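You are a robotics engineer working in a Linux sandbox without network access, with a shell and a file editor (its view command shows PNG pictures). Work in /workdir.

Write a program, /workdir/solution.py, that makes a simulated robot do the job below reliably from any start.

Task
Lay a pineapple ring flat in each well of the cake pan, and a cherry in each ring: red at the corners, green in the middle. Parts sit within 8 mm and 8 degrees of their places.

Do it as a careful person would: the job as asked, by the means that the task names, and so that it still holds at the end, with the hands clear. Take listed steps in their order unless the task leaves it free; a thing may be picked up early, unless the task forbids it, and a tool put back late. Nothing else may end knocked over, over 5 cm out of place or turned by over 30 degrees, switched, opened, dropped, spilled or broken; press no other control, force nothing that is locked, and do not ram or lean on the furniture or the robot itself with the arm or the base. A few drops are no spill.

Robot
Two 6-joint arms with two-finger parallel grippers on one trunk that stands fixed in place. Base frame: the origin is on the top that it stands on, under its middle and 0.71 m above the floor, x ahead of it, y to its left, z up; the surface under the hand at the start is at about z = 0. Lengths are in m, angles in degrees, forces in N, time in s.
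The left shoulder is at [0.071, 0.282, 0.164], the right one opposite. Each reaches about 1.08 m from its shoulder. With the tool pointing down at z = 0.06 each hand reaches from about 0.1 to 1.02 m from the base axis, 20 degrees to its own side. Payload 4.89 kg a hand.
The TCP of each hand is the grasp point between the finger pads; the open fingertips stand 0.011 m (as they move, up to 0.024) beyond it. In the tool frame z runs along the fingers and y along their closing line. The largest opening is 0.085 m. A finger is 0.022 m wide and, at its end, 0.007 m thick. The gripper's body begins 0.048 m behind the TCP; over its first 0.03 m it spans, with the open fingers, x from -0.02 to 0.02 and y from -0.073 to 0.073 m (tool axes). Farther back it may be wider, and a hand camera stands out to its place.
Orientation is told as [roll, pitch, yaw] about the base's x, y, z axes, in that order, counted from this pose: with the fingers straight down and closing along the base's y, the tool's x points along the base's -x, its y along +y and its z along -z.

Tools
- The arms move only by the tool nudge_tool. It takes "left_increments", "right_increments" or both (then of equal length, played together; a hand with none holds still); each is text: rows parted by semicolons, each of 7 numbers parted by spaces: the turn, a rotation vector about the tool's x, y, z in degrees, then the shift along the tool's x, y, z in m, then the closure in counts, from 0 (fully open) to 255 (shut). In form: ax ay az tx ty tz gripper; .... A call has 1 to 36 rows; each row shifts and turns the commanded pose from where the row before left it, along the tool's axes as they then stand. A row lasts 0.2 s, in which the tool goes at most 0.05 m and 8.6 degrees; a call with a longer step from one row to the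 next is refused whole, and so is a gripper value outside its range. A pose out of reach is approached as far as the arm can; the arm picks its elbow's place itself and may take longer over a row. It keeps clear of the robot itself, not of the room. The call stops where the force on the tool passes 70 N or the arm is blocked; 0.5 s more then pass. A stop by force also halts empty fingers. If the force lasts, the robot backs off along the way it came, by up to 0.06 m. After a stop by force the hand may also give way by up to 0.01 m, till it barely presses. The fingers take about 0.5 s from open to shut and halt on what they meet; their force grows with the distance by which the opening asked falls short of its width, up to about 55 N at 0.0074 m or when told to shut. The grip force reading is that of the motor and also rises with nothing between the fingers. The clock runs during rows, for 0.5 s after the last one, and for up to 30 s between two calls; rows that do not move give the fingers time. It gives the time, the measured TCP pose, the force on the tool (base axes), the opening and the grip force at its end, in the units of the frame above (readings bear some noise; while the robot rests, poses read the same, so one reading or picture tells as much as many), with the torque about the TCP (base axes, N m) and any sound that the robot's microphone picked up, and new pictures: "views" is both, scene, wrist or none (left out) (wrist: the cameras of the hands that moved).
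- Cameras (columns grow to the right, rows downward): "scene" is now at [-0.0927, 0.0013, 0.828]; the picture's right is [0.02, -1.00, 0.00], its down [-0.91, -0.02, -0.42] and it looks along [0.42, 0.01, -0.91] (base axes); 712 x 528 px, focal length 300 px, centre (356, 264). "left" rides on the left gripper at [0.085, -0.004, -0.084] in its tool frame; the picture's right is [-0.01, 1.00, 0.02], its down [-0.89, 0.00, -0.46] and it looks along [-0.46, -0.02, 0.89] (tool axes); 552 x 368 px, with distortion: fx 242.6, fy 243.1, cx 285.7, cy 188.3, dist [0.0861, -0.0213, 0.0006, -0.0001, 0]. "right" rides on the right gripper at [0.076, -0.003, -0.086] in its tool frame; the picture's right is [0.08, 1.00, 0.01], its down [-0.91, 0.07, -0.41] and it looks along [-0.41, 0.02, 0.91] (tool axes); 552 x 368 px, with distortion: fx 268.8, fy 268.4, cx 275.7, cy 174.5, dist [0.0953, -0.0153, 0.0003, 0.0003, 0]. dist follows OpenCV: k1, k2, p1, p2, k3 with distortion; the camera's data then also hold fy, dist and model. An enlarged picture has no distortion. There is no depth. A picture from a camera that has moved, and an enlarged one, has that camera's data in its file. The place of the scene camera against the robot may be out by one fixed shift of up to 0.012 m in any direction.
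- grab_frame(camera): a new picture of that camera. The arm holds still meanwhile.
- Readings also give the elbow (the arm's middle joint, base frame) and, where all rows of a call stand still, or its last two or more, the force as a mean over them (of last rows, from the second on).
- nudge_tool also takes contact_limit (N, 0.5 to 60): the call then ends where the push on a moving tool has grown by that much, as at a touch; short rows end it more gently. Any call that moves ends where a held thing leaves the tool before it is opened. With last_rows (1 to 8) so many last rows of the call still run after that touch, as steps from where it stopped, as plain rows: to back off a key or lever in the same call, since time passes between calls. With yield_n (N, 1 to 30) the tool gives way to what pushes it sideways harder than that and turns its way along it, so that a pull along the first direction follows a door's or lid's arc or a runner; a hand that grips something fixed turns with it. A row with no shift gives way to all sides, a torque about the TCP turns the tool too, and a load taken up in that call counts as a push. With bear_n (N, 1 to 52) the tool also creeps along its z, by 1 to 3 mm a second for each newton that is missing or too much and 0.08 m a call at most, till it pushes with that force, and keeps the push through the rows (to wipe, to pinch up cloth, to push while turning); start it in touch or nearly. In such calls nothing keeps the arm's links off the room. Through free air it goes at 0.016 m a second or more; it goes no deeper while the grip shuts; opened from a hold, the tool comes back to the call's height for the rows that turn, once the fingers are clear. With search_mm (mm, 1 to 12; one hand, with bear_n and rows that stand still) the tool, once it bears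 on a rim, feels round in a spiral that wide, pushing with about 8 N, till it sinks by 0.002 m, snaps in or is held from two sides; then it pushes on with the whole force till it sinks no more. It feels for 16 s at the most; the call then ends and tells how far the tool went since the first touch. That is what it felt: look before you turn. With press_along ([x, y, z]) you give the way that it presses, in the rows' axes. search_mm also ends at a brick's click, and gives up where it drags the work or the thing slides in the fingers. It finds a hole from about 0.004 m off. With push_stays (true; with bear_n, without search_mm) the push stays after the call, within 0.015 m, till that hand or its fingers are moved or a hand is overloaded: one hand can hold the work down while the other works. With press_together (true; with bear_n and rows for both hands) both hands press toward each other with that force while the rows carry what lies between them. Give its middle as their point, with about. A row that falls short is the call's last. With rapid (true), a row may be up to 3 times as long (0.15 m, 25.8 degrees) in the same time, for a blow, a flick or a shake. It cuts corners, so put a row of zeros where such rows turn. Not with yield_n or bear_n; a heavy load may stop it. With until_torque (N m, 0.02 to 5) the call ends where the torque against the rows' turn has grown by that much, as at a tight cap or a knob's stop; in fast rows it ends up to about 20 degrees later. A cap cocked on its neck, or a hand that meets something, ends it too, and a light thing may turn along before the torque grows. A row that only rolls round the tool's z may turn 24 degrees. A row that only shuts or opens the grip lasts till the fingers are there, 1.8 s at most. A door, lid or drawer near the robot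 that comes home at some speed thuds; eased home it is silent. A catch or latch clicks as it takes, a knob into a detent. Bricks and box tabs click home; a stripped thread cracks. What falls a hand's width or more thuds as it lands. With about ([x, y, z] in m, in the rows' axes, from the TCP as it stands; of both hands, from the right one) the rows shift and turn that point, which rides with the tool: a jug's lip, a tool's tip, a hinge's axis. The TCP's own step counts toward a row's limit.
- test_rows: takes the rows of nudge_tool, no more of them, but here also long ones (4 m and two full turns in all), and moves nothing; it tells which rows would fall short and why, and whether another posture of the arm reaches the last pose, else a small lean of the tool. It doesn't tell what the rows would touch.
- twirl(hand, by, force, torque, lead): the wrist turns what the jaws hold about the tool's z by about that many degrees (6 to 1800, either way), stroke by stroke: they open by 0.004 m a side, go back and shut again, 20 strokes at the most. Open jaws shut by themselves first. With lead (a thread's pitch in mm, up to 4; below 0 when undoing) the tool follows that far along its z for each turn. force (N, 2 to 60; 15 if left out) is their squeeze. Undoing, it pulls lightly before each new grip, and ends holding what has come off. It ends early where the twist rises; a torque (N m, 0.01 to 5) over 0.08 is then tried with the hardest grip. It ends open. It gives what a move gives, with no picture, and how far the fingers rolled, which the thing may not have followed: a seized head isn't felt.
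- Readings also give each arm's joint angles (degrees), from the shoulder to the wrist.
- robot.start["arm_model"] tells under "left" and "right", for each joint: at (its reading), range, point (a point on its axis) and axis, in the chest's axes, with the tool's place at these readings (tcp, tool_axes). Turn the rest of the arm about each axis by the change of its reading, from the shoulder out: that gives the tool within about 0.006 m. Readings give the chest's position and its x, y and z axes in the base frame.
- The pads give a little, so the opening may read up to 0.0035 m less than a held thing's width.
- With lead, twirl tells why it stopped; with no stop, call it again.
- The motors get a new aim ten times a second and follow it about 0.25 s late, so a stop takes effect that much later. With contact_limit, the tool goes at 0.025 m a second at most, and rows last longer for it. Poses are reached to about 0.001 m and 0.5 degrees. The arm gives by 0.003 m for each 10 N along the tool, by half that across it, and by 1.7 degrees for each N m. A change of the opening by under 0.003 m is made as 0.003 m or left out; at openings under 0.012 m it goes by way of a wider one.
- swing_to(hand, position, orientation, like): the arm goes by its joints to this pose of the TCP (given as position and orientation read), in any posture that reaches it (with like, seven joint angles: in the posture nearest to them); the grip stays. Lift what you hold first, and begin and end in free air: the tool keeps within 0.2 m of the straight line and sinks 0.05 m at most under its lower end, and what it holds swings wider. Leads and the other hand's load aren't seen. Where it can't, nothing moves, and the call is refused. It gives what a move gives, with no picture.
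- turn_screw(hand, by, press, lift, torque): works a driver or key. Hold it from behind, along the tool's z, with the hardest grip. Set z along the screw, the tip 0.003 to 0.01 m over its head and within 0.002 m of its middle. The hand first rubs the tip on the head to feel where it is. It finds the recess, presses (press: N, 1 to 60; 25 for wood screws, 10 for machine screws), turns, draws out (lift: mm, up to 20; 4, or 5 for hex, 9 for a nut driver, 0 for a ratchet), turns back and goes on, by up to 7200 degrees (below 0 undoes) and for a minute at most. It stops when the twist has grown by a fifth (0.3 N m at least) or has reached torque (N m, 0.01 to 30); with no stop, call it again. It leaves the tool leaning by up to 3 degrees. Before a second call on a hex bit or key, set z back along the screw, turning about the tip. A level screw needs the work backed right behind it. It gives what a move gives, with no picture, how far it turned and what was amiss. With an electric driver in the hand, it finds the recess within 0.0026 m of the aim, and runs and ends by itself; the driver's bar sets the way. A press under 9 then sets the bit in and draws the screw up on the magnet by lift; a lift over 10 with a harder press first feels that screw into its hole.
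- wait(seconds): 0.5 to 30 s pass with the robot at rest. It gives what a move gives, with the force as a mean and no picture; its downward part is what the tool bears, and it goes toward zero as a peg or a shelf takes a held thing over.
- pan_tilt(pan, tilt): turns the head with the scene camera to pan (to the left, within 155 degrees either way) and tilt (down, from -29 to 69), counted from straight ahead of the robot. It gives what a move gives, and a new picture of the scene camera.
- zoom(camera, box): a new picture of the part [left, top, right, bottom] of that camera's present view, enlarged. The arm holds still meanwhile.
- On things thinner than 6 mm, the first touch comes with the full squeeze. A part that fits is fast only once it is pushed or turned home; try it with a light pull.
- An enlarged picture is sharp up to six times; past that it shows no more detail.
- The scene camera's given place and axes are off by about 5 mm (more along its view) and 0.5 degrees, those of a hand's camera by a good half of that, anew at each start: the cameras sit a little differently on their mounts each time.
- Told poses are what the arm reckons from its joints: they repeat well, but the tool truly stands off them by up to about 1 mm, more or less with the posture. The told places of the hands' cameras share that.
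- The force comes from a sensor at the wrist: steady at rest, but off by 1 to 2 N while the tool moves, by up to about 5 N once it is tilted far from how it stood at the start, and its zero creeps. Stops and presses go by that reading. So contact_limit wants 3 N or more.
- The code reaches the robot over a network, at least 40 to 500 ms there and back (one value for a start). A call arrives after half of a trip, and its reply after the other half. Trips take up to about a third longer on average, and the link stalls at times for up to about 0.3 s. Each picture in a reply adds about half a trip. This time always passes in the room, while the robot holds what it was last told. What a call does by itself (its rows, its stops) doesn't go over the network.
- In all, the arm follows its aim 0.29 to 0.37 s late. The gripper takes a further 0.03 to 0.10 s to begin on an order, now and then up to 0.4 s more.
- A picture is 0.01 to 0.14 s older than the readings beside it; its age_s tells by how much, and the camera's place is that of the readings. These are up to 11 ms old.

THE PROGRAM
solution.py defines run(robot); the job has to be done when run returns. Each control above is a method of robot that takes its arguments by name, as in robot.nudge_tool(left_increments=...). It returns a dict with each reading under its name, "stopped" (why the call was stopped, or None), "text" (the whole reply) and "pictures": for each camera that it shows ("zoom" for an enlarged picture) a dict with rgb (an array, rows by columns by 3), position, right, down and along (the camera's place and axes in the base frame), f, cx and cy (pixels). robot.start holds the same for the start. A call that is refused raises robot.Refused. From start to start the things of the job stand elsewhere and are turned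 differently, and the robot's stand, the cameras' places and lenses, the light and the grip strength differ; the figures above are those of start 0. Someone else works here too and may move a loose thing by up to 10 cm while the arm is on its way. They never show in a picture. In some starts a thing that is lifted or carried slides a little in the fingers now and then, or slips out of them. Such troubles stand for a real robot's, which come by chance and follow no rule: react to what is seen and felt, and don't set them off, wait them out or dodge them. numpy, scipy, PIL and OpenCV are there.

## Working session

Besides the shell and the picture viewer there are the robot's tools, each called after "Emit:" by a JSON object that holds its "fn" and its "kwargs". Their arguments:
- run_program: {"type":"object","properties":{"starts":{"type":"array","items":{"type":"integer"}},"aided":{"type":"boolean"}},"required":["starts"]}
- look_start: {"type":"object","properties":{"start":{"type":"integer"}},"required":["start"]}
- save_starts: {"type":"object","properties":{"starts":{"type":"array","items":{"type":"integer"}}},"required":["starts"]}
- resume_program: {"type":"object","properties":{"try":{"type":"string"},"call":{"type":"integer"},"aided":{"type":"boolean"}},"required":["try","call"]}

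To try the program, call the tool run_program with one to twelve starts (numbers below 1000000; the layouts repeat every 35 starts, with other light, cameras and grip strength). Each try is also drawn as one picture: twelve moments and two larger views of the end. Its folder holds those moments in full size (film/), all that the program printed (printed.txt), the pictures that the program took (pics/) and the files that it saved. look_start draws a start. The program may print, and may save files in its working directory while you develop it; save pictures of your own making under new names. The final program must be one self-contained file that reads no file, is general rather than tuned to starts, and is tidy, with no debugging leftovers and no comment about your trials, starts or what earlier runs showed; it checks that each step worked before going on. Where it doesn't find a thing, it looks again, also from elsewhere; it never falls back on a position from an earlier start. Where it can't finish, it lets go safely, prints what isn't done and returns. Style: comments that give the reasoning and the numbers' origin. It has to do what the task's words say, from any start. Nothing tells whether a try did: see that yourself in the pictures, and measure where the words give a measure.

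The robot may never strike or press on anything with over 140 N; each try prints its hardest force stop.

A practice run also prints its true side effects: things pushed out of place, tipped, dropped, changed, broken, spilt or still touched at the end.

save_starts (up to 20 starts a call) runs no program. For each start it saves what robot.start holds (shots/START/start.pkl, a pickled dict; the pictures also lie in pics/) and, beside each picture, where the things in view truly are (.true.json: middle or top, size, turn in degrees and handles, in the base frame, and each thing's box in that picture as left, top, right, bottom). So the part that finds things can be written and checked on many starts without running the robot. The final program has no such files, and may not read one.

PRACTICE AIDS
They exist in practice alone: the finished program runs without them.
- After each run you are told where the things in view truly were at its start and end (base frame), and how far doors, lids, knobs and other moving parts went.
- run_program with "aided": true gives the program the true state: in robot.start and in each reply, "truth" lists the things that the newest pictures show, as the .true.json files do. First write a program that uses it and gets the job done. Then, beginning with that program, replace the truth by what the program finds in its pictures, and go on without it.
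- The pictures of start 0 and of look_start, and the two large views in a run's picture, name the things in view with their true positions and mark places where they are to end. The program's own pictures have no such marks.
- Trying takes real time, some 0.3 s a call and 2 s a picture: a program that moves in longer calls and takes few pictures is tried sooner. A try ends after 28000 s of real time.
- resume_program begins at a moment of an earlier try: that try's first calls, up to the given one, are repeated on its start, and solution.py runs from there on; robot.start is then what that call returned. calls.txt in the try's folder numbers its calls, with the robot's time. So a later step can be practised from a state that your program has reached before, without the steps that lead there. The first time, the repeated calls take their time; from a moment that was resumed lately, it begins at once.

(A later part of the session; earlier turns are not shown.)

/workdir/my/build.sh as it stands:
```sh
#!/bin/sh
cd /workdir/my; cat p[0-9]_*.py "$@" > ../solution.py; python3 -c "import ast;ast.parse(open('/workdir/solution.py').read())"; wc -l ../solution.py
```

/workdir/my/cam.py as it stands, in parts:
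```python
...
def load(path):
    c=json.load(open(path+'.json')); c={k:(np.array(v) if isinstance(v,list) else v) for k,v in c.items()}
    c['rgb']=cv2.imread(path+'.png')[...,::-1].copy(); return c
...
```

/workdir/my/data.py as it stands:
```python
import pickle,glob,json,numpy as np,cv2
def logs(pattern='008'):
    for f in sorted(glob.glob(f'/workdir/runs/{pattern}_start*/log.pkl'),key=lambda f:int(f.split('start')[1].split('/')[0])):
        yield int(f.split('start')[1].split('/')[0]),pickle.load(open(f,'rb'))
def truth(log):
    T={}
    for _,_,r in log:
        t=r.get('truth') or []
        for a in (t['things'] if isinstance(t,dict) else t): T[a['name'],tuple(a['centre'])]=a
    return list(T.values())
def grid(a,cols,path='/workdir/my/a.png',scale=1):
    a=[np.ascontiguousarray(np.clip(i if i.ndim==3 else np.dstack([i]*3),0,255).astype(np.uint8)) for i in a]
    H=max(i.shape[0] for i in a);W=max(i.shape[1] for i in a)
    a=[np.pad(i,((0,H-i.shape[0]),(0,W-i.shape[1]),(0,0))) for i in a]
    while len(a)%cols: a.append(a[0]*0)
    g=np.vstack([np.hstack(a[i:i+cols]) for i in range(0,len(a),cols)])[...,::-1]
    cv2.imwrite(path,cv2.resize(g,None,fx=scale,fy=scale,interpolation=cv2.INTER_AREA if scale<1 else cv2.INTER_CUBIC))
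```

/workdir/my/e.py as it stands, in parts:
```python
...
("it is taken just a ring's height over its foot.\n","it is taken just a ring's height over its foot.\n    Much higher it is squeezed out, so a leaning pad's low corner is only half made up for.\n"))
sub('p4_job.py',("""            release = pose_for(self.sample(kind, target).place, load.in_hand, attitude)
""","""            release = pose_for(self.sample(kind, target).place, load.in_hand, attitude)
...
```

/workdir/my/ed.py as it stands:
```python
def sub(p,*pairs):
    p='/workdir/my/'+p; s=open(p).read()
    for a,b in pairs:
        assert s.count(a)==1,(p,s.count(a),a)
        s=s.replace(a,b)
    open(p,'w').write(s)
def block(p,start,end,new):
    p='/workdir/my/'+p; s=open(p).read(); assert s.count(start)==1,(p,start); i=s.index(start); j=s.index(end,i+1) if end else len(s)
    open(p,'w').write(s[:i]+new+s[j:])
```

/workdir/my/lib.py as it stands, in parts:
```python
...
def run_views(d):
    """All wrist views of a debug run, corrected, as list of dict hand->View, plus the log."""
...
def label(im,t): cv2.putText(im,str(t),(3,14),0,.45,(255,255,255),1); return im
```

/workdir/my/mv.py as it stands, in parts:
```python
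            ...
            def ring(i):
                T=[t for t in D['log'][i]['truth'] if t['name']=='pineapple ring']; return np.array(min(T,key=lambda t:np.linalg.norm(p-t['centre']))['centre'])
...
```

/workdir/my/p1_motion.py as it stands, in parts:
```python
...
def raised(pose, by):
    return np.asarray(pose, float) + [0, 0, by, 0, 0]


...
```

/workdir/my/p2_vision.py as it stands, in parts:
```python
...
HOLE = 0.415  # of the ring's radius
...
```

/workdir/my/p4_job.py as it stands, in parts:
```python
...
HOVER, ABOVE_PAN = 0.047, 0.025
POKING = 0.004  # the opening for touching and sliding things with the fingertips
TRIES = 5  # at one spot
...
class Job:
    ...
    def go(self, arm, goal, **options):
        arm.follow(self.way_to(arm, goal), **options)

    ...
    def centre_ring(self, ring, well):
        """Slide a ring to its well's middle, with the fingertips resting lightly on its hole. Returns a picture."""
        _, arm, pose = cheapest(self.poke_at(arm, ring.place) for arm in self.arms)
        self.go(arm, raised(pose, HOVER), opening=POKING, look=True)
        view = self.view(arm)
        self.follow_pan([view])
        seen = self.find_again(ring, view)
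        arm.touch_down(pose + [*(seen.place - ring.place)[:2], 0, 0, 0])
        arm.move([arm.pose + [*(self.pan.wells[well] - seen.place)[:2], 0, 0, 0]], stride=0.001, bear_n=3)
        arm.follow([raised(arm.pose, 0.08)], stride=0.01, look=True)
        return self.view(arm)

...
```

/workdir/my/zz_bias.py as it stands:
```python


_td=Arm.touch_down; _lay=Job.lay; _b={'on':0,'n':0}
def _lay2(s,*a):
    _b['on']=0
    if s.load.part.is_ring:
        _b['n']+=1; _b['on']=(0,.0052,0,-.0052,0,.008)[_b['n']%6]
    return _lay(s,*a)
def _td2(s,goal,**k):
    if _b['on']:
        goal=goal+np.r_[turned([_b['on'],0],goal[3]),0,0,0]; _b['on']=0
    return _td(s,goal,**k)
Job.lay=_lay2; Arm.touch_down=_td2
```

```bash
cd /workdir/my; sed -n 100,142p ../runs/031_start1022/dbg.txt | cut -c1-190; for x in "1007 141" "1028 182" "145 181" "160 141"; do set -- $x; echo == $1; sed -n "$(($2-2)),$(($2+1))p" ../runs/031_start$1/dbg.txt | cut -c1-190; done; echo; grep -h -B2 CENTRED ../runs/031_*/dbg.txt | grep touch | cut -c1-150
```

```text
 353.8      pan s0.64 pan [301.1, 1.7, 29.6] yaw175.3 pitch104.0 err [0.1, 0.7, -0.4]
 355.7   held pic 46 ring [201.4, 62.1, 43.4] r31.6 h13.1 tilt1.6 s0.76 err [-1.6, 0.1, 4.4] ttilt 0 in hand [-2.6, -0.0, 11.1] F 2.3
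 355.7      pan s0.56 pan [301.0, 1.4, 29.6] yaw175.3 pitch104.0 err [0.0, 0.4, -0.4]
 359.6   touch None F [ 0.   0.2 -0.6] miss [8.1, -2.3, -0.4] lean 10.0 depth 30.3
 364.7      pan s0.68 pan [301.0, 1.8, 29.6] yaw175.2 pitch104.0 err [-0.0, 0.8, -0.4]
 364.7   seen pic 47 ring [210.3, 60.8, 6.1] r32.0 h13.5 tilt0.0 s1.00 err [1.3, -0.2, 0.1] ttilt 0
 374.6      pan s0.84 pan [301.3, 2.2, 29.6] yaw175.6 pitch104.0 err [0.3, 1.2, -0.4]
 374.6   seen pic 48 ring [210.1, 60.7, 6.1] r31.8 h13.5 tilt0.0 s1.00 err [1.1, -0.3, 0.1] ttilt 0
 381.4   STOP stopped in row 29 (right hand): the force on the tool changed by as much as was asked; the commanded pose now lies on the row's line, as far along as the tool got
 381.4   touch 8.7 F [-0.7  0.1 -0.4] miss [-0.2, -0.0, 2.6] lean 0.0 depth 30.3
 387.9 CENTRED ring [210.3, 60.8, 6.1] r32.0 h13.5 tilt0.0 s1.00 err [9.3, -1.2, -78.9] ttilt 0
 387.9 TROUBLE in find_again pic 49 a pineapple ring is not where it was
 387.9 TROUBLE in lay pic 49 a pineapple ring is not where it was
 451.9      pan s0.90 pan [301.2, 1.2, 29.6] yaw175.3 pitch104.0 err [0.2, 0.2, -0.4]
 451.9 inspect pic 59 
        ring [401.0, -59.1, 8.1] r31.6 h13.5 tilt0.0 s1.00 err [0.0, 0.9, 2.1] ttilt 0 seat 1 
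        ring [409.3, 44.2, 8.3] r31.5 h13.5 tilt0.0 s1.00 err [-0.7, 0.2, 2.3] ttilt 0 seat 0 
        ring [293.4, -49.6, 8.1] r31.4 h13.5 tilt0.0 s0.99 err [0.4, 0.4, 2.1] ttilt 0 seat 3 
        ring [191.9, -40.4, 8.0] r31.3 h13.5 tilt0.0 s0.98 err [-0.1, -0.4, 2.0] ttilt 0 seat 5 
        ring [209.4, 60.8, 8.1] r31.3 h13.5 tilt0.0 s0.92 err [-0.6, -0.2, 2.1] ttilt 0 seat None
 451.9 stock depth 30.3 pan [301.2, 1.2, 29.6] yaw175.3 pitch104.0 err [0.2, 0.2, -0.4] [0.634, 0.763, 0.616] 
        ring [401.0, -59.1, 8.1] r31.6 h13.5 tilt0.0 s1.00 err [0.0, 0.9, 2.1] ttilt 0 seat 1 
        ring [409.3, 44.2, 8.3] r31.5 h13.5 tilt0.0 s1.00 err [-0.7, 0.2, 2.3] ttilt 0 seat 0 
        ring [293.4, -49.6, 8.1] r31.4 h13.5 tilt0.0 s0.99 err [0.4, 0.4, 2.1] ttilt 0 seat 3 
        ring [191.9, -40.4, 8.0] r31.3 h13.5 tilt0.0 s0.98 err [-0.1, -0.4, 2.0] ttilt 0 seat 5 
        ring [209.4, 60.8, 8.1] r31.3 h13.5 tilt0.0 s0.92 err [-0.6, -0.2, 2.1] ttilt 0 seat None 
        ring [378.7, 491.5, 11.0] r31.5 h13.5 tilt0.0 s0.93 err [-1.3, -1.5, 4.0] ttilt 0 seat None 
        red [369.5, -234.0, 10.6] r10.4 h19.7 tilt0.0 s0.82 err [0.5, -1.0, 0.6] ttilt 0 seat None 
        red [310.8, -267.4, 11.4] r10.5 h19.7 tilt0.0 s0.82 err [0.8, -0.4, 1.4] ttilt 0 seat None 
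        red [298.6, -321.7, 10.2] r10.5 h19.7 tilt0.0 s0.89 err [0.6, 0.3, 0.2] ttilt 0 seat None 
        red [258.7, -357.5, 9.2] r10.5 h19.7 tilt0.0 s0.85 err [0.7, 0.5, -0.8] ttilt 0 seat None 
        green [378.1, -296.9, 11.4] r10.5 h19.7 tilt0.0 s0.90 err [1.1, 0.1, 1.4] ttilt 0 seat None 
        green [254.8, -276.3, 8.7] r10.7 h19.7 tilt0.0 s0.72 err [0.8, 0.7, -1.3] ttilt 0 seat None
 479.3      pan s0.79 pan [301.0, 2.4, 29.6] yaw175.6 pitch104.0 err [0.0, 1.4, -0.4]
 479.3   seen pic 60 ring [209.1, 61.7, 8.1] r31.3 h13.5 tilt0.0 s1.00 err [-0.9, 0.7, 2.1] ttilt 0
 485.8   STOP stopped in row 29 (right hand): the force on the tool changed by as much as was asked; the commanded pose now lies on the row's line, as far along as the tool got
 485.8   touch 8.7 F [-0.2 -0.7 -0.1] miss [0.9, -0.1, 0.7] lean 0.0 depth 30.3
 492.1 CENTRED ring [209.4, 60.8, 8.1] r31.3 h13.5 tilt0.0 s0.92 err [8.4, -2.2, 2.1] ttilt 0
 553.0      pan s0.93 pan [301.1, 1.2, 29.6] yaw175.3 pitch104.0 err [0.1, 0.2, -0.4]
 553.0 inspect pic 71 
        ring [293.4, -49.7, 7.9] r31.5 h13.5 tilt0.0 s1.00 err [0.4, 0.3, 1.9] ttilt 0 seat 3 
        ring [191.8, -40.5, 7.7] r31.4 h13.5 tilt0.0 s0.96 err [-0.2, -0.5, 1.7] ttilt 0 seat 5 
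        ring [201.0, 62.1, 7.7] r31.4 h13.5 tilt0.0 s0.94 err [0.0, -0.9, 1.7] ttilt 0 seat 4 
== 1007
 495.3 PLAN red well 4 right take [0.334, -0.298, 0.08, 30.0, 0.0] lay [30.0, 0.0] aside 0.0 clr 10.0 tests 37
 500.4   seen pic 62 red [333.2, -297.8, 4.4] r10.6 h18.9 tilt0.0 s0.94 err [0.2, 1.2, -0.6] ttilt 0
 502.9 TROUBLE in find_again pic 63 a red cherry is not where it was
 574.2      pan s0.87 pan [268.3, 12.0, 24.0] yaw83.5 pitch101.7 err [-0.7, 1.0, 0.0]
== 1028
 560.4 PLAN red well 1 right take [0.233, -0.411, 0.088, 30.0, 20.0] lay [30.0, 20.0] aside -9.4 clr 10.0 tests 46
 563.5   seen pic 76 red [231.7, -412.7, 7.9] r8.5 h17.9 tilt0.0 s1.00 err [-0.3, -0.7, -1.1] ttilt 0
 565.6 TROUBLE in find_again pic 77 a red cherry is not where it was
 631.3      pan s0.91 pan [313.2, -145.3, 26.5] yaw79.1 pitch87.9 err [0.2, 0.7, -0.5]
== 145
 590.8 PLAN red well 0 right take [0.254, -0.336, 0.082, 30.0, 20.0] lay [30.0, 20.0] aside -9.4 clr 10.0 tests 46
 594.8   seen pic 76 red [252.3, -336.9, 4.5] r8.9 h17.1 tilt0.0 s1.00 err [0.3, 0.1, -0.5] ttilt 0
 597.0 TROUBLE in find_again pic 77 a red cherry is not where it was
 664.9      pan s0.90 pan [315.2, -7.9, 22.2] yaw50.5 pitch89.3 err [0.2, 0.1, 0.2]
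== 160
 453.1 PLAN red well 4 right take [0.274, -0.319, 0.085, 15.0, 10.0] lay [15.0, 10.0] aside -6.7 clr 10.0 tests 37
 458.2   seen pic 62 red [274.5, -318.7, 5.6] r10.6 h21.1 tilt0.0 s1.00 err [-0.5, 0.3, -0.4] ttilt 0
 460.5 TROUBLE in find_again pic 63 a red cherry is not where it was
 527.1      pan s0.95 pan [266.1, 7.3, 27.5] yaw88.7 pitch103.6 err [-0.9, 0.3, -0.5]

 185.4   touch 4.6 F [0.5 0.4 2.1] miss [0.5, -0.7, 3.1] lean 0.0 depth 29.0
 375.1   touch 6.7 F [0.7 0.6 0.6] miss [0.3, -1.2, 5.3] lean 0.0 depth 29.1
 181.8   touch 8.6 F [-0.2  0.2  0.4] miss [1.0, 0.0, 2.6] lean 0.0 depth 30.3
 381.4   touch 8.7 F [-0.7  0.1 -0.4] miss [-0.2, -0.0, 2.6] lean 0.0 depth 30.3
 485.8   touch 8.7 F [-0.2 -0.7 -0.1] miss [0.9, -0.1, 0.7] lean 0.0 depth 30.3
 168.3   touch 13.1 F [-0.1  0.3  0.5] miss [0.1, -0.3, 5.6] lean 0.0 depth 31.1
 261.9   touch 12.7 F [-0.4 -0.2  0.6] miss [0.6, -0.2, 5.1] lean 0.0 depth 31.0
 362.3   touch 13.2 F [-0.2  0.5  0.5] miss [0.2, -0.4, 5.6] lean 0.0 depth 31.0
 168.8   touch 11.5 F [-0.3  0.   0.7] miss [-0.8, -0.6, 6.2] lean 0.0 depth 27.2
 253.6   touch 11.5 F [ 0.4 -0.2  0.9] miss [0.7, -0.4, 6.4] lean 0.0 depth 27.4
 352.2   touch 11.9 F [-0.4  0.2  0.6] miss [-0.4, 0.7, 6.8] lean 0.0 depth 27.4
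 169.9   touch 8.3 F [-0.3  0.4  0.5] miss [-0.4, 0.2, 6.6] lean 0.0 depth 26.3
 255.2   touch 8.1 F [-0.2  0.6  0.8] miss [0.7, 0.3, 6.3] lean 0.0 depth 26.3
 347.8   touch 8.2 F [-0.1 -0.5  1.1] miss [0.3, 0.4, 6.4] lean 0.0 depth 26.3
 176.4   touch 5.3 F [-0.1 -0.5 -0.3] miss [-0.4, 0.2, 3.1] lean 0.0 depth 32.6
 344.6   touch 8.5 F [-0.2 -0.6 -0.6] miss [0.3, -0.6, 6.3] lean 0.0 depth 32.5
```

```bash
cd /workdir/my; cat > t31.py <<'E'
from lib import *
ims=[]
for d,k in (('031_start1022',48),('031_start1022',49),('031_start1007',63),('031_start1028',77),('031_start145',77),('031_start160',63)):
    D,get=run_views(d); v=get(k); ims.append(label(v.picture['rgb'].copy(),f'{d} {k}'))
    for j in (k-3,k-1,k):
        print(d,j,[(t['name'][:3],np.round(np.array(t['centre'])*1e3).tolist()) for t in D['log'][j].get('truth') or [] if 'cherry' in t['name']])
    print('  start',[(t['name'][:3],np.round(np.array(t['centre'])*1e3).tolist()) for t in D['log'][0].get('truth') or [] if 'cherry' in t['name']], 'tcp',v.tcp*1e3)
cv2.imwrite('a.png',np.vstack([np.hstack(ims[i:i+3]) for i in (0,3)])[...,::-1])
E
python3 t31.py
```

```text
031_start1022 45 [('red', [369.0, -233.0, 10.0]), ('gre', [377.0, -297.0, 10.0]), ('red', [298.0, -322.0, 10.0]), ('red', [310.0, -267.0, 10.0]), ('gre', [254.0, -277.0, 10.0]), ('red', [258.0, -358.0, 10.0])]
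031_start1022 47 [('red', [369.0, -233.0, 10.0]), ('gre', [377.0, -297.0, 10.0]), ('red', [298.0, -322.0, 10.0]), ('red', [310.0, -267.0, 10.0]), ('gre', [254.0, -277.0, 10.0]), ('red', [258.0, -358.0, 10.0])]
031_start1022 48 [('red', [369.0, -233.0, 10.0]), ('gre', [377.0, -297.0, 10.0]), ('red', [298.0, -322.0, 10.0]), ('red', [310.0, -267.0, 10.0]), ('gre', [254.0, -277.0, 10.0]), ('red', [258.0, -358.0, 10.0])]
  start [('red', [369.0, -233.0, 10.0]), ('gre', [377.0, -297.0, 10.0]), ('red', [298.0, -322.0, 10.0]), ('red', [310.0, -267.0, 10.0]), ('gre', [254.0, -277.0, 10.0]), ('red', [258.0, -358.0, 10.0])] tcp [209.5  62.5  79.7]
031_start1022 46 [('red', [369.0, -233.0, 10.0]), ('gre', [377.0, -297.0, 10.0]), ('red', [298.0, -322.0, 10.0]), ('red', [310.0, -267.0, 10.0]), ('gre', [254.0, -277.0, 10.0]), ('red', [258.0, -358.0, 10.0])]
031_start1022 48 [('red', [369.0, -233.0, 10.0]), ('gre', [377.0, -297.0, 10.0]), ('red', [298.0, -322.0, 10.0]), ('red', [310.0, -267.0, 10.0]), ('gre', [254.0, -277.0, 10.0]), ('red', [258.0, -358.0, 10.0])]
031_start1022 49 [('red', [369.0, -233.0, 10.0]), ('gre', [377.0, -297.0, 10.0]), ('red', [298.0, -322.0, 10.0]), ('red', [310.0, -267.0, 10.0]), ('gre', [254.0, -277.0, 10.0]), ('red', [258.0, -358.0, 10.0])]
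  start [('red', [369.0, -233.0, 10.0]), ('gre', [377.0, -297.0, 10.0]), ('red', [298.0, -322.0, 10.0]), ('red', [310.0, -267.0, 10.0]), ('gre', [254.0, -277.0, 10.0]), ('red', [258.0, -358.0, 10.0])] tcp [201.2  62.2 110.9]
031_start1007 60 [('red', [333.0, -299.0, 5.0]), ('red', [284.0, -376.0, 5.0]), ('red', [230.0, 119.0, 36.0]), ('gre', [238.0, -362.0, 5.0]), ('red', [276.0, -295.0, 5.0])]
031_start1007 62 [('red', [333.0, -299.0, 5.0]), ('red', [284.0, -376.0, 5.0]), ('red', [231.0, 120.0, 5.0]), ('gre', [238.0, -362.0, 5.0]), ('red', [276.0, -295.0, 5.0])]
031_start1007 63 [('red', [288.0, -347.0, 5.0]), ('red', [284.0, -376.0, 5.0]), ('red', [231.0, 120.0, 5.0]), ('gre', [238.0, -362.0, 5.0]), ('red', [276.0, -295.0, 5.0])]
  start [('red', [333.0, -299.0, 5.0]), ('red', [284.0, -376.0, 5.0]), ('red', [215.0, -285.0, 5.0]), ('gre', [238.0, -362.0, 5.0]), ('red', [276.0, -295.0, 5.0])] tcp [ 332.3 -298.    43.5]
031_start1028 74 [('gre', [305.0, -392.0, 9.0]), ('red', [340.0, -239.0, 40.0])]
031_start1028 76 [('gre', [305.0, -392.0, 9.0]), ('red', [232.0, -412.0, 9.0])]
031_start1028 77 [('gre', [305.0, -392.0, 9.0]), ('red', [208.0, -393.0, 9.0])]
  start [('gre', [305.0, -392.0, 9.0]), ('red', [329.0, -414.0, 9.0])] tcp [ 232.6 -413.1   50.3]
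031_start145 74 [('red', [252.0, -337.0, 5.0]), ('gre', [196.0, -275.0, 5.0]), ('red', [226.0, -49.0, 34.0]), ('gre', [320.0, -257.0, 5.0]), ('red', [405.0, 34.0, 5.0])]
031_start145 76 [('red', [252.0, -337.0, 5.0]), ('gre', [196.0, -275.0, 5.0]), ('red', [226.0, -48.0, 5.0]), ('gre', [320.0, -257.0, 5.0]), ('red', [405.0, 34.0, 5.0])]
031_start145 77 [('red', [305.0, -320.0, 5.0]), ('gre', [196.0, -275.0, 5.0]), ('red', [226.0, -48.0, 5.0]), ('gre', [320.0, -257.0, 5.0]), ('red', [405.0, 34.0, 5.0])]
  start [('red', [252.0, -337.0, 5.0]), ('gre', [196.0, -275.0, 5.0]), ('red', [324.0, -329.0, 5.0]), ('gre', [320.0, -257.0, 5.0]), ('red', [246.0, -279.0, 5.0])] tcp [ 253.5 -336.4   46.2]
031_start160 60 [('red', [223.0, -319.0, 6.0]), ('gre', [301.0, -346.0, 6.0]), ('red', [286.0, -385.0, 6.0]), ('red', [217.0, 113.0, 41.0]), ('gre', [338.0, -264.0, 6.0]), ('red', [275.0, -319.0, 6.0])]
031_start160 62 [('red', [223.0, -319.0, 6.0]), ('gre', [301.0, -346.0, 6.0]), ('red', [286.0, -385.0, 6.0]), ('red', [217.0, 113.0, 6.0]), ('gre', [338.0, -264.0, 6.0]), ('red', [275.0, -319.0, 6.0])]
031_start160 63 [('red', [223.0, -319.0, 6.0]), ('gre', [301.0, -346.0, 6.0]), ('red', [286.0, -385.0, 6.0]), ('red', [217.0, 113.0, 6.0]), ('gre', [338.0, -264.0, 6.0]), ('red', [253.0, -372.0, 6.0])]
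  start [('red', [223.0, -319.0, 6.0]), ('gre', [301.0, -346.0, 6.0]), ('red', [286.0, -385.0, 6.0]), ('red', [344.0, -312.0, 6.0]), ('gre', [338.0, -264.0, 6.0]), ('red', [275.0, -319.0, 6.0])] tcp [ 273.5 -318.3   48.9]
```

View /workdir/my/a.png

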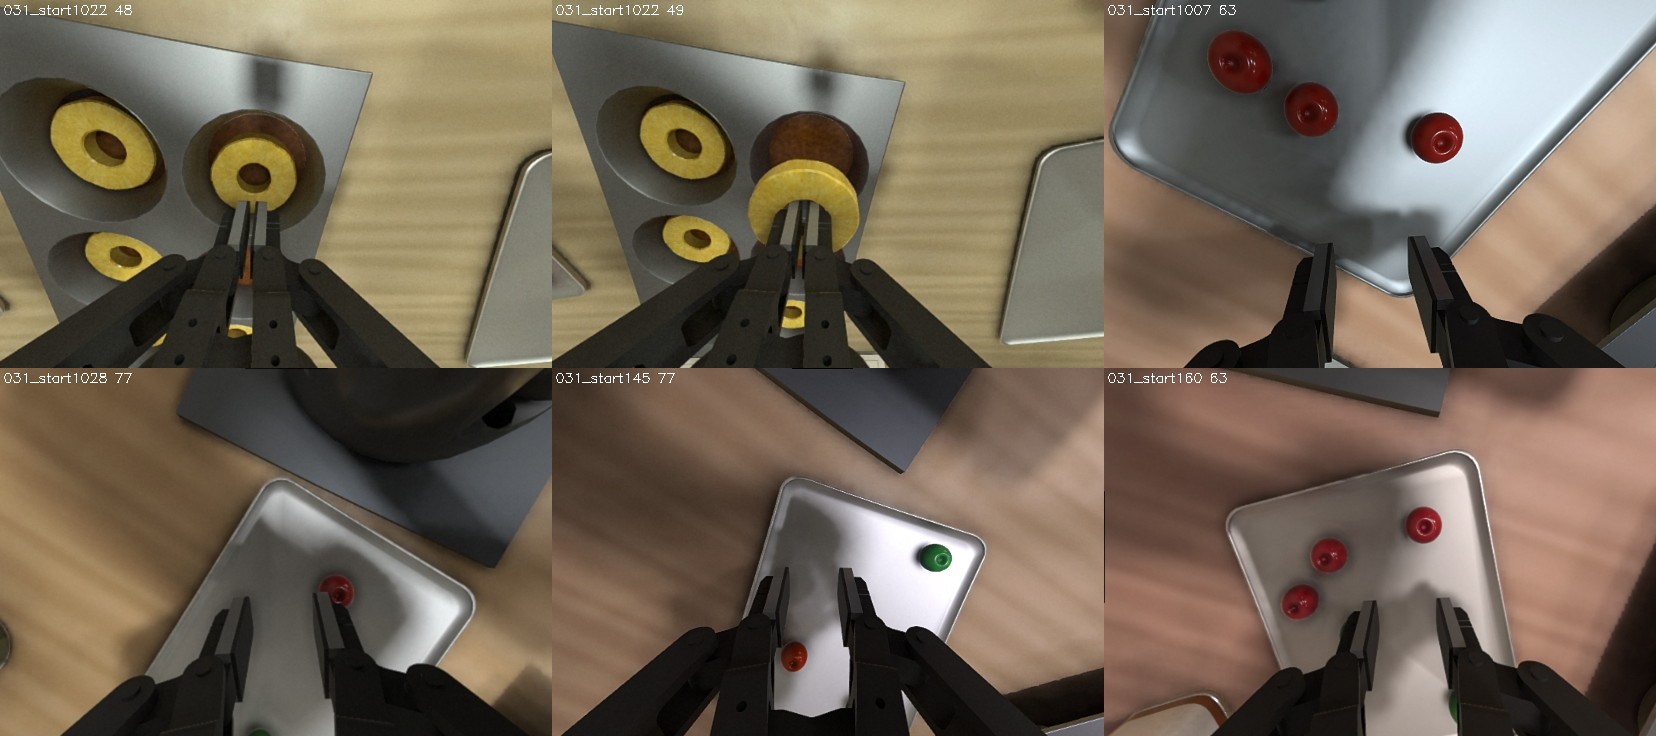

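```bash
cd /workdir/my; python3 - <<'E'
from ed import *
sub('p4_job.py',
('''        """Slide a ring to its well's middle, with the fingertips resting lightly on its hole. Returns a picture."""
''','''        """Slide a ring to its well's middle, with the fingertips resting lightly on it. Returns a picture.

        Shut, they could wedge in a large ring's hole; opened by its radius, their corners stand 4 mm beyond it.
        """
'''),
('''self.go(arm, raised(pose, HOVER), opening=POKING, look=True)''','''self.go(arm, raised(pose, HOVER), opening=HOLE * ring.radius, look=True)'''),
('''POKING = 0.004  # the opening for touching and sliding things with the fingertips''','''POKING = 0.004  # the opening for touching things with the fingertips'''))
E
./build.sh zz_debug.py zz_bias.py; awk 'length>120' p[0-9]_*.py; python3 - <<'E'
import pickle,glob
pitch={}
for f in sorted(glob.glob('/workdir/runs/0*/dbg.pkl')):
    n=int(f.split('start')[1].split('/')[0])%35
    if n in pitch: continue
    P=[t for r in pickle.load(open(f,'rb'))['log'][:8] for t in r.get('truth') or [] if 'cake pan' in t['name']]
    if P: pitch[n]=round(P[0]['size'][0]/3.466*1e3)
print(sorted(pitch.items(),key=lambda x:x[1]))
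E
```

```text
1523 ../solution.py
[(2, 84), (4, 85), (13, 87), (14, 87), (8, 88), (5, 89), (33, 89), (15, 91), (25, 92), (10, 92), (29, 92), (26, 93), (3, 94), (30, 94), (32, 95), (11, 96), (0, 97), (1, 97), (24, 98), (31, 98), (6, 99), (19, 100), (18, 101), (27, 101), (28, 101), (17, 102), (23, 102), (7, 103), (12, 103), (20, 103), (9, 105), (16, 105), (21, 106), (34, 106), (22, 109)]
```

Emit:
{"fn": "run_program", "kwargs": {"starts": [1022,162,174,161,156,142,149,152], "aided": true}}

```text
start 1022: the program ran to its end; ended at 760 s after 321 calls; force stops 0; side effects: none; picture: runs/032_start1022/film.png
truly, at the start (base frame, m): grey cake pan middle [0.301, 0.001, 0.012], turned 175.0 degrees; pineapple ring middle [0.224, 0.34, 0.007], turned 152.0 degrees; pineapple ring middle [0.288, 0.469, 0.007], turned -161.0 degrees; pineapple ring middle [0.315, 0.364, 0.007], turned -114.0 degrees; pineapple ring middle [0.38, 0.493, 0.007], turned -67.0 degrees; pineapple ring middle [0.407, 0.388, 0.007], turned -20.0 degrees; red cherry middle [0.369, -0.233, 0.01], turned -4.0 degrees; green cherry middle [0.377, -0.297, 0.01], turned 37.0 degrees; red cherry middle [0.298, -0.322, 0.01], turned 15.0 degrees; red cherry middle [0.31, -0.267, 0.01], turned 76.0 degrees; green cherry middle [0.254, -0.277, 0.01], turned 46.0 degrees; red cherry middle [0.258, -0.358, 0.01], turned 80.0 degrees; cake leaflet middle [0.632, -0.029, 0.131], turned -87.0 degrees; tumbler middle [0.585, -0.43, 0.045], turned -112.0 degrees; large steel tray middle [0.302, 0.416, 0.0], turned -75.0 degrees; small steel tray middle [0.309, -0.291, -0.001], turned -77.0 degrees
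truly, at the end (base frame, m): grey cake pan middle [0.301, 0.001, 0.012], turned 175.0 degrees; pineapple ring middle [0.409, 0.044, 0.006], turned 15.0 degrees; pineapple ring middle [0.4, -0.06, 0.006], turned 165.0 degrees; pineapple ring middle [0.201, 0.062, 0.006], turned -163.0 degrees; pineapple ring middle [0.191, -0.04, 0.006], turned -114.0 degrees; pineapple ring middle [0.307, 0.053, 0.006], turned -67.0 degrees; pineapple ring middle [0.293, -0.05, 0.006], turned -20.0 degrees; red cherry middle [0.201, 0.063, 0.01], turned 0.0 degrees; green cherry middle [0.293, -0.05, 0.01], turned 38.0 degrees; red cherry middle [0.191, -0.04, 0.01], turned 13.0 degrees; red cherry middle [0.409, 0.044, 0.01], turned 73.0 degrees; green cherry middle [0.307, 0.053, 0.01], turned 43.0 degrees; red cherry middle [0.4, -0.06, 0.01], turned 170.0 degrees
Done: each well holds its ring and its cherry.

start 162: the program ran to its end; ended at 826 s after 340 calls; force stops 0; side effects: none; picture: runs/032_start162/film.png
truly, at the start (base frame, m): grey cake pan middle [0.359, 0.033, 0.017], turned 83.0 degrees; pineapple ring middle [0.238, 0.461, 0.011], turned 98.0 degrees; pineapple ring middle [0.253, 0.359, 0.011], turned 145.0 degrees; pineapple ring middle [0.343, 0.476, 0.011], turned -168.0 degrees; pineapple ring middle [0.358, 0.375, 0.011], turned -121.0 degrees; pineapple ring middle [0.449, 0.492, 0.011], turned -74.0 degrees; pineapple ring middle [0.464, 0.391, 0.011], turned -27.0 degrees; red cherry middle [0.453, -0.27, 0.014], turned -66.0 degrees; green cherry middle [0.399, -0.257, 0.014], turned 71.0 degrees; red cherry middle [0.328, -0.355, 0.014], turned 48.0 degrees; red cherry middle [0.445, -0.335, 0.014], turned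 81.0 degrees; green cherry middle [0.33, -0.276, 0.014], turned -50.0 degrees; red cherry middle [0.411, -0.31, 0.014], turned 178.0 degrees; lid middle [0.641, -0.333, 0.114], turned 94.0 degrees; cake leaflet middle [0.659, 0.125, 0.134], turned -80.0 degrees; tea tin middle [0.641, -0.333, 0.06], turned 94.0 degrees
truly, at the end (base frame, m): grey cake pan middle [0.359, 0.033, 0.017], turned 83.0 degrees; pineapple ring middle [0.304, 0.041, 0.011], turned 98.0 degrees; pineapple ring middle [0.399, -0.082, 0.011], turned 145.0 degrees; pineapple ring middle [0.426, 0.134, 0.011], turned 179.0 degrees; pineapple ring middle [0.291, -0.069, 0.011], turned -121.0 degrees; pineapple ring middle [0.319, 0.149, 0.011], turned -59.0 degrees; pineapple ring middle [0.412, 0.028, 0.011], turned -26.0 degrees; red cherry middle [0.319, 0.148, 0.014], turned -68.0 degrees; green cherry middle [0.305, 0.039, 0.014], turned 69.0 degrees; red cherry middle [0.399, -0.083, 0.014], turned 48.0 degrees; red cherry middle [0.291, -0.068, 0.014], turned 80.0 degrees; green cherry middle [0.414, 0.027, 0.014], turned -54.0 degrees; red cherry middle [0.427, 0.136, 0.014], turned 175.0 degrees
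Done: each well holds its ring and its cherry.

start 174: the program ran to its end; ended at 861 s after 328 calls; force stops 0; side effects: none; picture: runs/032_start174/film.png
truly, at the start (base frame, m): grey cake pan middle [0.271, 0.044, 0.012], turned -38.0 degrees; pineapple ring middle [0.292, 0.437, 0.005], turned 90.0 degrees; pineapple ring middle [0.293, 0.344, 0.005], turned 137.0 degrees; pineapple ring middle [0.388, 0.437, 0.005], turned -176.0 degrees; pineapple ring middle [0.388, 0.345, 0.005], turned -129.0 degrees; pineapple ring middle [0.483, 0.438, 0.005], turned -82.0 degrees; pineapple ring middle [0.484, 0.345, 0.005], turned -35.0 degrees; red cherry middle [0.302, -0.244, 0.009], turned -170.0 degrees; green cherry middle [0.366, -0.317, 0.009], turned 6.0 degrees; red cherry middle [0.277, -0.343, 0.009], turned 30.0 degrees; red cherry middle [0.415, -0.337, 0.009], turned -18.0 degrees; green cherry middle [0.363, -0.282, 0.009], turned 165.0 degrees; red cherry middle [0.427, -0.3, 0.009], turned 56.0 degrees; cake leaflet middle [0.638, 0.004, 0.137], turned -90.0 degrees; large steel tray middle [0.388, 0.391, -0.002], turned -90.0 degrees; tumbler middle [0.639, 0.52, 0.042], turned -41.0 degrees
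truly, at the end (base frame, m): grey cake pan middle [0.271, 0.044, 0.012], turned -38.0 degrees; pineapple ring middle [0.151, 0.067, 0.006], turned 90.0 degrees; pineapple ring middle [0.323, -0.067, 0.006], turned 137.0 degrees; pineapple ring middle [0.304, 0.086, 0.006], turned -175.0 degrees; pineapple ring middle [0.239, 0.001, 0.006], turned -129.0 degrees; pineapple ring middle [0.222, 0.152, 0.006], turned 113.0 degrees; pineapple ring middle [0.389, 0.02, 0.006], turned -33.0 degrees; red cherry middle [0.222, 0.152, 0.009], turned -169.0 degrees; green cherry middle [0.239, 0.002, 0.009], turned -10.0 degrees; red cherry middle [0.323, -0.066, 0.009], turned 30.0 degrees; red cherry middle [0.387, 0.02, 0.009], turned -18.0 degrees; green cherry middle [0.304, 0.087, 0.009], turned 167.0 degrees; red cherry middle [0.15, 0.066, 0.009], turned 74.0 degrees
Done: each well holds its ring and its cherry.

start 161: the program ran to its end; ended at 753 s after 320 calls; force stops 0; side effects: none; picture: runs/032_start161/film.png
truly, at the start (base frame, m): grey cake pan middle [0.349, -0.016, 0.013], turned -99.0 degrees; pineapple ring middle [0.352, 0.401, 0.006], turned 81.0 degrees; pineapple ring middle [0.335, 0.296, 0.006], turned 128.0 degrees; pineapple ring middle [0.449, 0.385, 0.006], turned 175.0 degrees; pineapple ring middle [0.432, 0.279, 0.006], turned -138.0 degrees; pineapple ring middle [0.546, 0.369, 0.006], turned -91.0 degrees; pineapple ring middle [0.529, 0.263, 0.006], turned -44.0 degrees; red cherry middle [0.177, -0.244, 0.01], turned 78.0 degrees; green cherry middle [0.227, -0.262, 0.01], turned -48.0 degrees; red cherry middle [0.156, -0.31, 0.01], turned -14.0 degrees; red cherry middle [0.262, -0.344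, 0.01], turned -95.0 degrees; green cherry middle [0.267, -0.27, 0.01], turned -67.0 degrees; red cherry middle [0.193, -0.304, 0.01], turned 32.0 degrees; cake leaflet middle [0.6, -0.181, 0.133], turned -99.0 degrees; lid middle [0.657, 0.171, 0.095], turned 88.0 degrees; spice jar middle [0.657, 0.171, 0.048], turned 88.0 degrees
truly, at the end (base frame, m): grey cake pan middle [0.349, -0.016, 0.013], turned -99.0 degrees; pineapple ring middle [0.419, 0.081, 0.007], turned 81.0 degrees; pineapple ring middle [0.292, -0.008, 0.007], turned 97.0 degrees; pineapple ring middle [0.402, -0.024, 0.007], turned 174.0 degrees; pineapple ring middle [0.386, -0.131, 0.007], turned -137.0 degrees; pineapple ring middle [0.311, 0.093, 0.007], turned -77.0 degrees; pineapple ring middle [0.279, -0.114, 0.007], turned -31.0 degrees; red cherry middle [0.42, 0.081, 0.01], turned 138.0 degrees; green cherry middle [0.402, -0.024, 0.01], turned -49.0 degrees; red cherry middle [0.387, -0.129, 0.01], turned 0.0 degrees; red cherry middle [0.28, -0.114, 0.01], turned -95.0 degrees; green cherry middle [0.293, -0.007, 0.01], turned -65.0 degrees; red cherry middle [0.312, 0.095, 0.01], turned -13.0 degrees
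Done: each well holds its ring and its cherry.

start 156: the program ran to its end; ended at 967 s after 350 calls; force stops 0; side effects: none; picture: runs/032_start156/film.png
truly, at the start (base frame, m): grey cake pan middle [0.382, 0.02, 0.017], turned -85.0 degrees; pineapple ring middle [0.213, 0.445, 0.011], turned 84.0 degrees; pineapple ring middle [0.203, 0.345, 0.011], turned 131.0 degrees; pineapple ring middle [0.31, 0.435, 0.011], turned 178.0 degrees; pineapple ring middle [0.3, 0.335, 0.011], turned -135.0 degrees; pineapple ring middle [0.407, 0.425, 0.011], turned -88.0 degrees; pineapple ring middle [0.396, 0.325, 0.011], turned -41.0 degrees; red cherry middle [0.341, -0.31, 0.014], turned 120.0 degrees; green cherry middle [0.281, -0.275, 0.014], turned 74.0 degrees; red cherry middle [0.301, -0.34, 0.014], turned 32.0 degrees; red cherry middle [0.406, -0.314, 0.014], turned -175.0 degrees; green cherry middle [0.397, -0.263, 0.014], turned 169.0 degrees; red cherry middle [0.329, -0.268, 0.014], turned 159.0 degrees; cake leaflet middle [0.64, -0.012, 0.143], turned -83.0 degrees; large steel tray middle [0.305, 0.385, 0.004], turned -96.0 degrees; small steel tray middle [0.355, -0.289, 0.004], turned -83.0 degrees
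truly, at the end (base frame, m): grey cake pan middle [0.383, 0.019, 0.017], turned -85.0 degrees; pineapple ring middle [0.32, 0.12, 0.011], turned 70.0 degrees; pineapple ring middle [0.435, 0.025, 0.011], turned 56.0 degrees; pineapple ring middle [0.426, 0.13, 0.011], turned 134.0 degrees; pineapple ring middle [0.341, -0.091, 0.011], turned -134.0 degrees; pineapple ring middle [0.332, 0.015, 0.011], turned -90.0 degrees; pineapple ring middle [0.445, -0.081, 0.011], turned -41.0 degrees; red cherry middle [0.32, 0.119, 0.015], turned 119.0 degrees; green cherry middle [0.435, 0.023, 0.015], turned 74.0 degrees; red cherry middle [0.34, -0.092, 0.015], turned 34.0 degrees; red cherry middle [0.445, -0.082, 0.015], turned -175.0 degrees; green cherry middle [0.331, 0.014, 0.015], turned 171.0 degrees; red cherry middle [0.426, 0.131, 0.015], turned 163.0 degrees
Looking again: a red cherry is not where it was
Done: each well holds its ring and its cherry.

start 142: the program ran to its end; ended at 973 s after 365 calls; force stops 2, the hardest at 70 N; side effects: none; picture: runs/032_start142/film.png
truly, at the start (base frame, m): grey cake pan middle [0.219, -0.085, 0.013], turned 48.0 degrees; pineapple ring middle [0.218, 0.288, 0.008], turned 76.0 degrees; pineapple ring middle [0.197, 0.207, 0.008], turned 123.0 degrees; pineapple ring middle [0.299, 0.267, 0.008], turned 170.0 degrees; pineapple ring middle [0.279, 0.187, 0.008], turned -143.0 degrees; pineapple ring middle [0.38, 0.246, 0.008], turned -96.0 degrees; pineapple ring middle [0.36, 0.166, 0.008], turned -49.0 degrees; red cherry middle [0.237, -0.312, 0.01], turned 117.0 degrees; green cherry middle [0.292, -0.41, 0.01], turned -125.0 degrees; red cherry middle [0.271, -0.383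, 0.01], turned 37.0 degrees; green cherry middle [0.303, -0.322, 0.01], turned -57.0 degrees; red cherry middle [0.332, -0.352, 0.01], turned 22.0 degrees; lid middle [0.372, -0.549, 0.087], turned -22.0 degrees; cake leaflet middle [0.507, -0.105, 0.126], turned -102.0 degrees; apricot jam jar middle [0.372, -0.549, 0.044], turned -22.0 degrees; small steel tray middle [0.289, -0.345, 0.002], turned -123.0 degrees
truly, at the end (base frame, m): grey cake pan middle [0.219, -0.085, 0.013], turned 48.0 degrees; pineapple ring middle [0.188, -0.056, 0.008], turned 75.0 degrees; pineapple ring middle [0.13, -0.121, 0.008], turned 122.0 degrees; pineapple ring middle [0.306, -0.051, 0.008], turned 108.0 degrees; pineapple ring middle [0.193, -0.176, 0.008], turned -143.0 degrees; pineapple ring middle [0.245, 0.004, 0.008], turned -96.0 degrees; pineapple ring middle [0.248, -0.112, 0.008], turned -50.0 degrees; red cherry middle [0.305, -0.05, 0.01], turned -109.0 degrees; green cherry middle [0.248, -0.111, 0.01], turned -139.0 degrees; red cherry middle [0.245, 0.005, 0.01], turned 168.0 degrees; red cherry middle [0.13, -0.119, 0.01], turned 112.0 degrees; green cherry middle [0.187, -0.055, 0.01], turned -58.0 degrees; red cherry middle [0.194, -0.176, 0.01], turned 22.0 degrees
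truly, parts that move: microwave time dial turns from 0 (shut) to 330 (open) degrees: 0 at the start, 0 to 0 on the way, 0 at the end; microwave start button slides from 0 (shut) to 2 (open) mm: -0 at the start, -0 to -0 on the way, -0 at the end
Looking again: the fingers found no green cherry
Done: each well holds its ring and its cherry.

start 149: the program ran to its end; ended at 932 s after 358 calls; force stops 0; side effects: none; picture: runs/032_start149/film.png
truly, at the start (base frame, m): grey cake pan middle [0.368, -0.003, 0.012], turned -94.0 degrees; pineapple ring middle [0.209, 0.435, 0.006], turned 73.0 degrees; pineapple ring middle [0.181, 0.342, 0.006], turned 120.0 degrees; pineapple ring middle [0.3, 0.406, 0.006], turned 167.0 degrees; pineapple ring middle [0.272, 0.314, 0.006], turned -146.0 degrees; pineapple ring middle [0.391, 0.378, 0.006], turned -99.0 degrees; pineapple ring middle [0.363, 0.286, 0.006], turned -52.0 degrees; red cherry middle [0.405, -0.329, 0.01], turned -173.0 degrees; green cherry middle [0.286, -0.281, 0.01], turned -66.0 degrees; red cherry middle [0.337, -0.344, 0.01], turned 20.0 degrees; red cherry middle [0.365, -0.373, 0.01], turned 177.0 degrees; green cherry middle [0.251, -0.306, 0.01], turned -145.0 degrees; red cherry middle [0.343, -0.309, 0.01], turned 171.0 degrees; lid middle [0.533, 0.306, 0.094], turned 122.0 degrees; tumbler middle [0.546, -0.317, 0.044], turned -69.0 degrees; spice jar middle [0.533, 0.306, 0.048], turned 122.0 degrees
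truly, at the end (base frame, m): grey cake pan middle [0.368, -0.003, 0.012], turned -94.0 degrees; pineapple ring middle [0.322, 0.106, 0.006], turned 58.0 degrees; pineapple ring middle [0.422, -0.006, 0.006], turned 90.0 degrees; pineapple ring middle [0.429, 0.099, 0.006], turned 166.0 degrees; pineapple ring middle [0.309, -0.106, 0.006], turned -146.0 degrees; pineapple ring middle [0.316, 0.0, 0.006], turned -100.0 degrees; pineapple ring middle [0.415, -0.112, 0.006], turned -52.0 degrees; red cherry middle [0.429, 0.1, 0.009], turned -171.0 degrees; green cherry middle [0.316, 0.001, 0.009], turned -105.0 degrees; red cherry middle [0.309, -0.105, 0.009], turned 21.0 degrees; red cherry middle [0.416, -0.111, 0.009], turned 165.0 degrees; green cherry middle [0.422, -0.005, 0.009], turned -147.0 degrees; red cherry middle [0.322, 0.107, 0.009], turned 162.0 degrees
Looking again: a green cherry is not where it was
Done: each well holds its ring and its cherry.

start 152: the program ran to its end; ended at 890 s after 338 calls; force stops 0; side effects: none; picture: runs/032_start152/film.png
truly, at the start (base frame, m): grey cake pan middle [0.31, 0.084, 0.01], turned -92.0 degrees; pineapple ring middle [0.245, 0.372, 0.003], turned 140.0 degrees; pineapple ring middle [0.339, 0.478, 0.003], turned -173.0 degrees; pineapple ring middle [0.345, 0.378, 0.003], turned -126.0 degrees; pineapple ring middle [0.44, 0.483, 0.003], turned -79.0 degrees; pineapple ring middle [0.446, 0.384, 0.003], turned -32.0 degrees; red cherry middle [0.281, -0.287, 0.007], turned -7.0 degrees; green cherry middle [0.414, -0.328, 0.007], turned 166.0 degrees; red cherry middle [0.323, -0.32, 0.007], turned 111.0 degrees; red cherry middle [0.355, -0.309, 0.007], turned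 -101.0 degrees; green cherry middle [0.419, -0.224, 0.007], turned -84.0 degrees; red cherry middle [0.362, -0.243, 0.007], turned 14.0 degrees; cake leaflet middle [0.569, 0.064, 0.124], turned -88.0 degrees; large steel tray middle [0.343, 0.428, -0.004], turned -87.0 degrees; small steel tray middle [0.356, -0.287, -0.004], turned -80.0 degrees
truly, at the end (base frame, m): grey cake pan middle [0.31, 0.084, 0.01], turned -92.0 degrees; pineapple ring middle [0.364, 0.084, 0.004], turned 93.0 degrees; pineapple ring middle [0.255, -0.016, 0.004], turned 140.0 degrees; pineapple ring middle [0.261, 0.19, 0.004], turned -173.0 degrees; pineapple ring middle [0.36, -0.022, 0.004], turned -125.0 degrees; pineapple ring middle [0.365, 0.185, 0.004], turned -79.0 degrees; pineapple ring middle [0.255, 0.088, 0.004], turned -31.0 degrees; red cherry middle [0.367, 0.186, 0.007], turned -7.0 degrees; green cherry middle [0.364, 0.083, 0.007], turned 165.0 degrees; red cherry middle [0.36, -0.021, 0.007], turned 110.0 degrees; red cherry middle [0.255, -0.016, 0.007], turned -100.0 degrees; green cherry middle [0.256, 0.087, 0.007], turned -100.0 degrees; red cherry middle [0.261, 0.19, 0.007], turned 14.0 degrees
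Done: each well holds its ring and its cherry.
```

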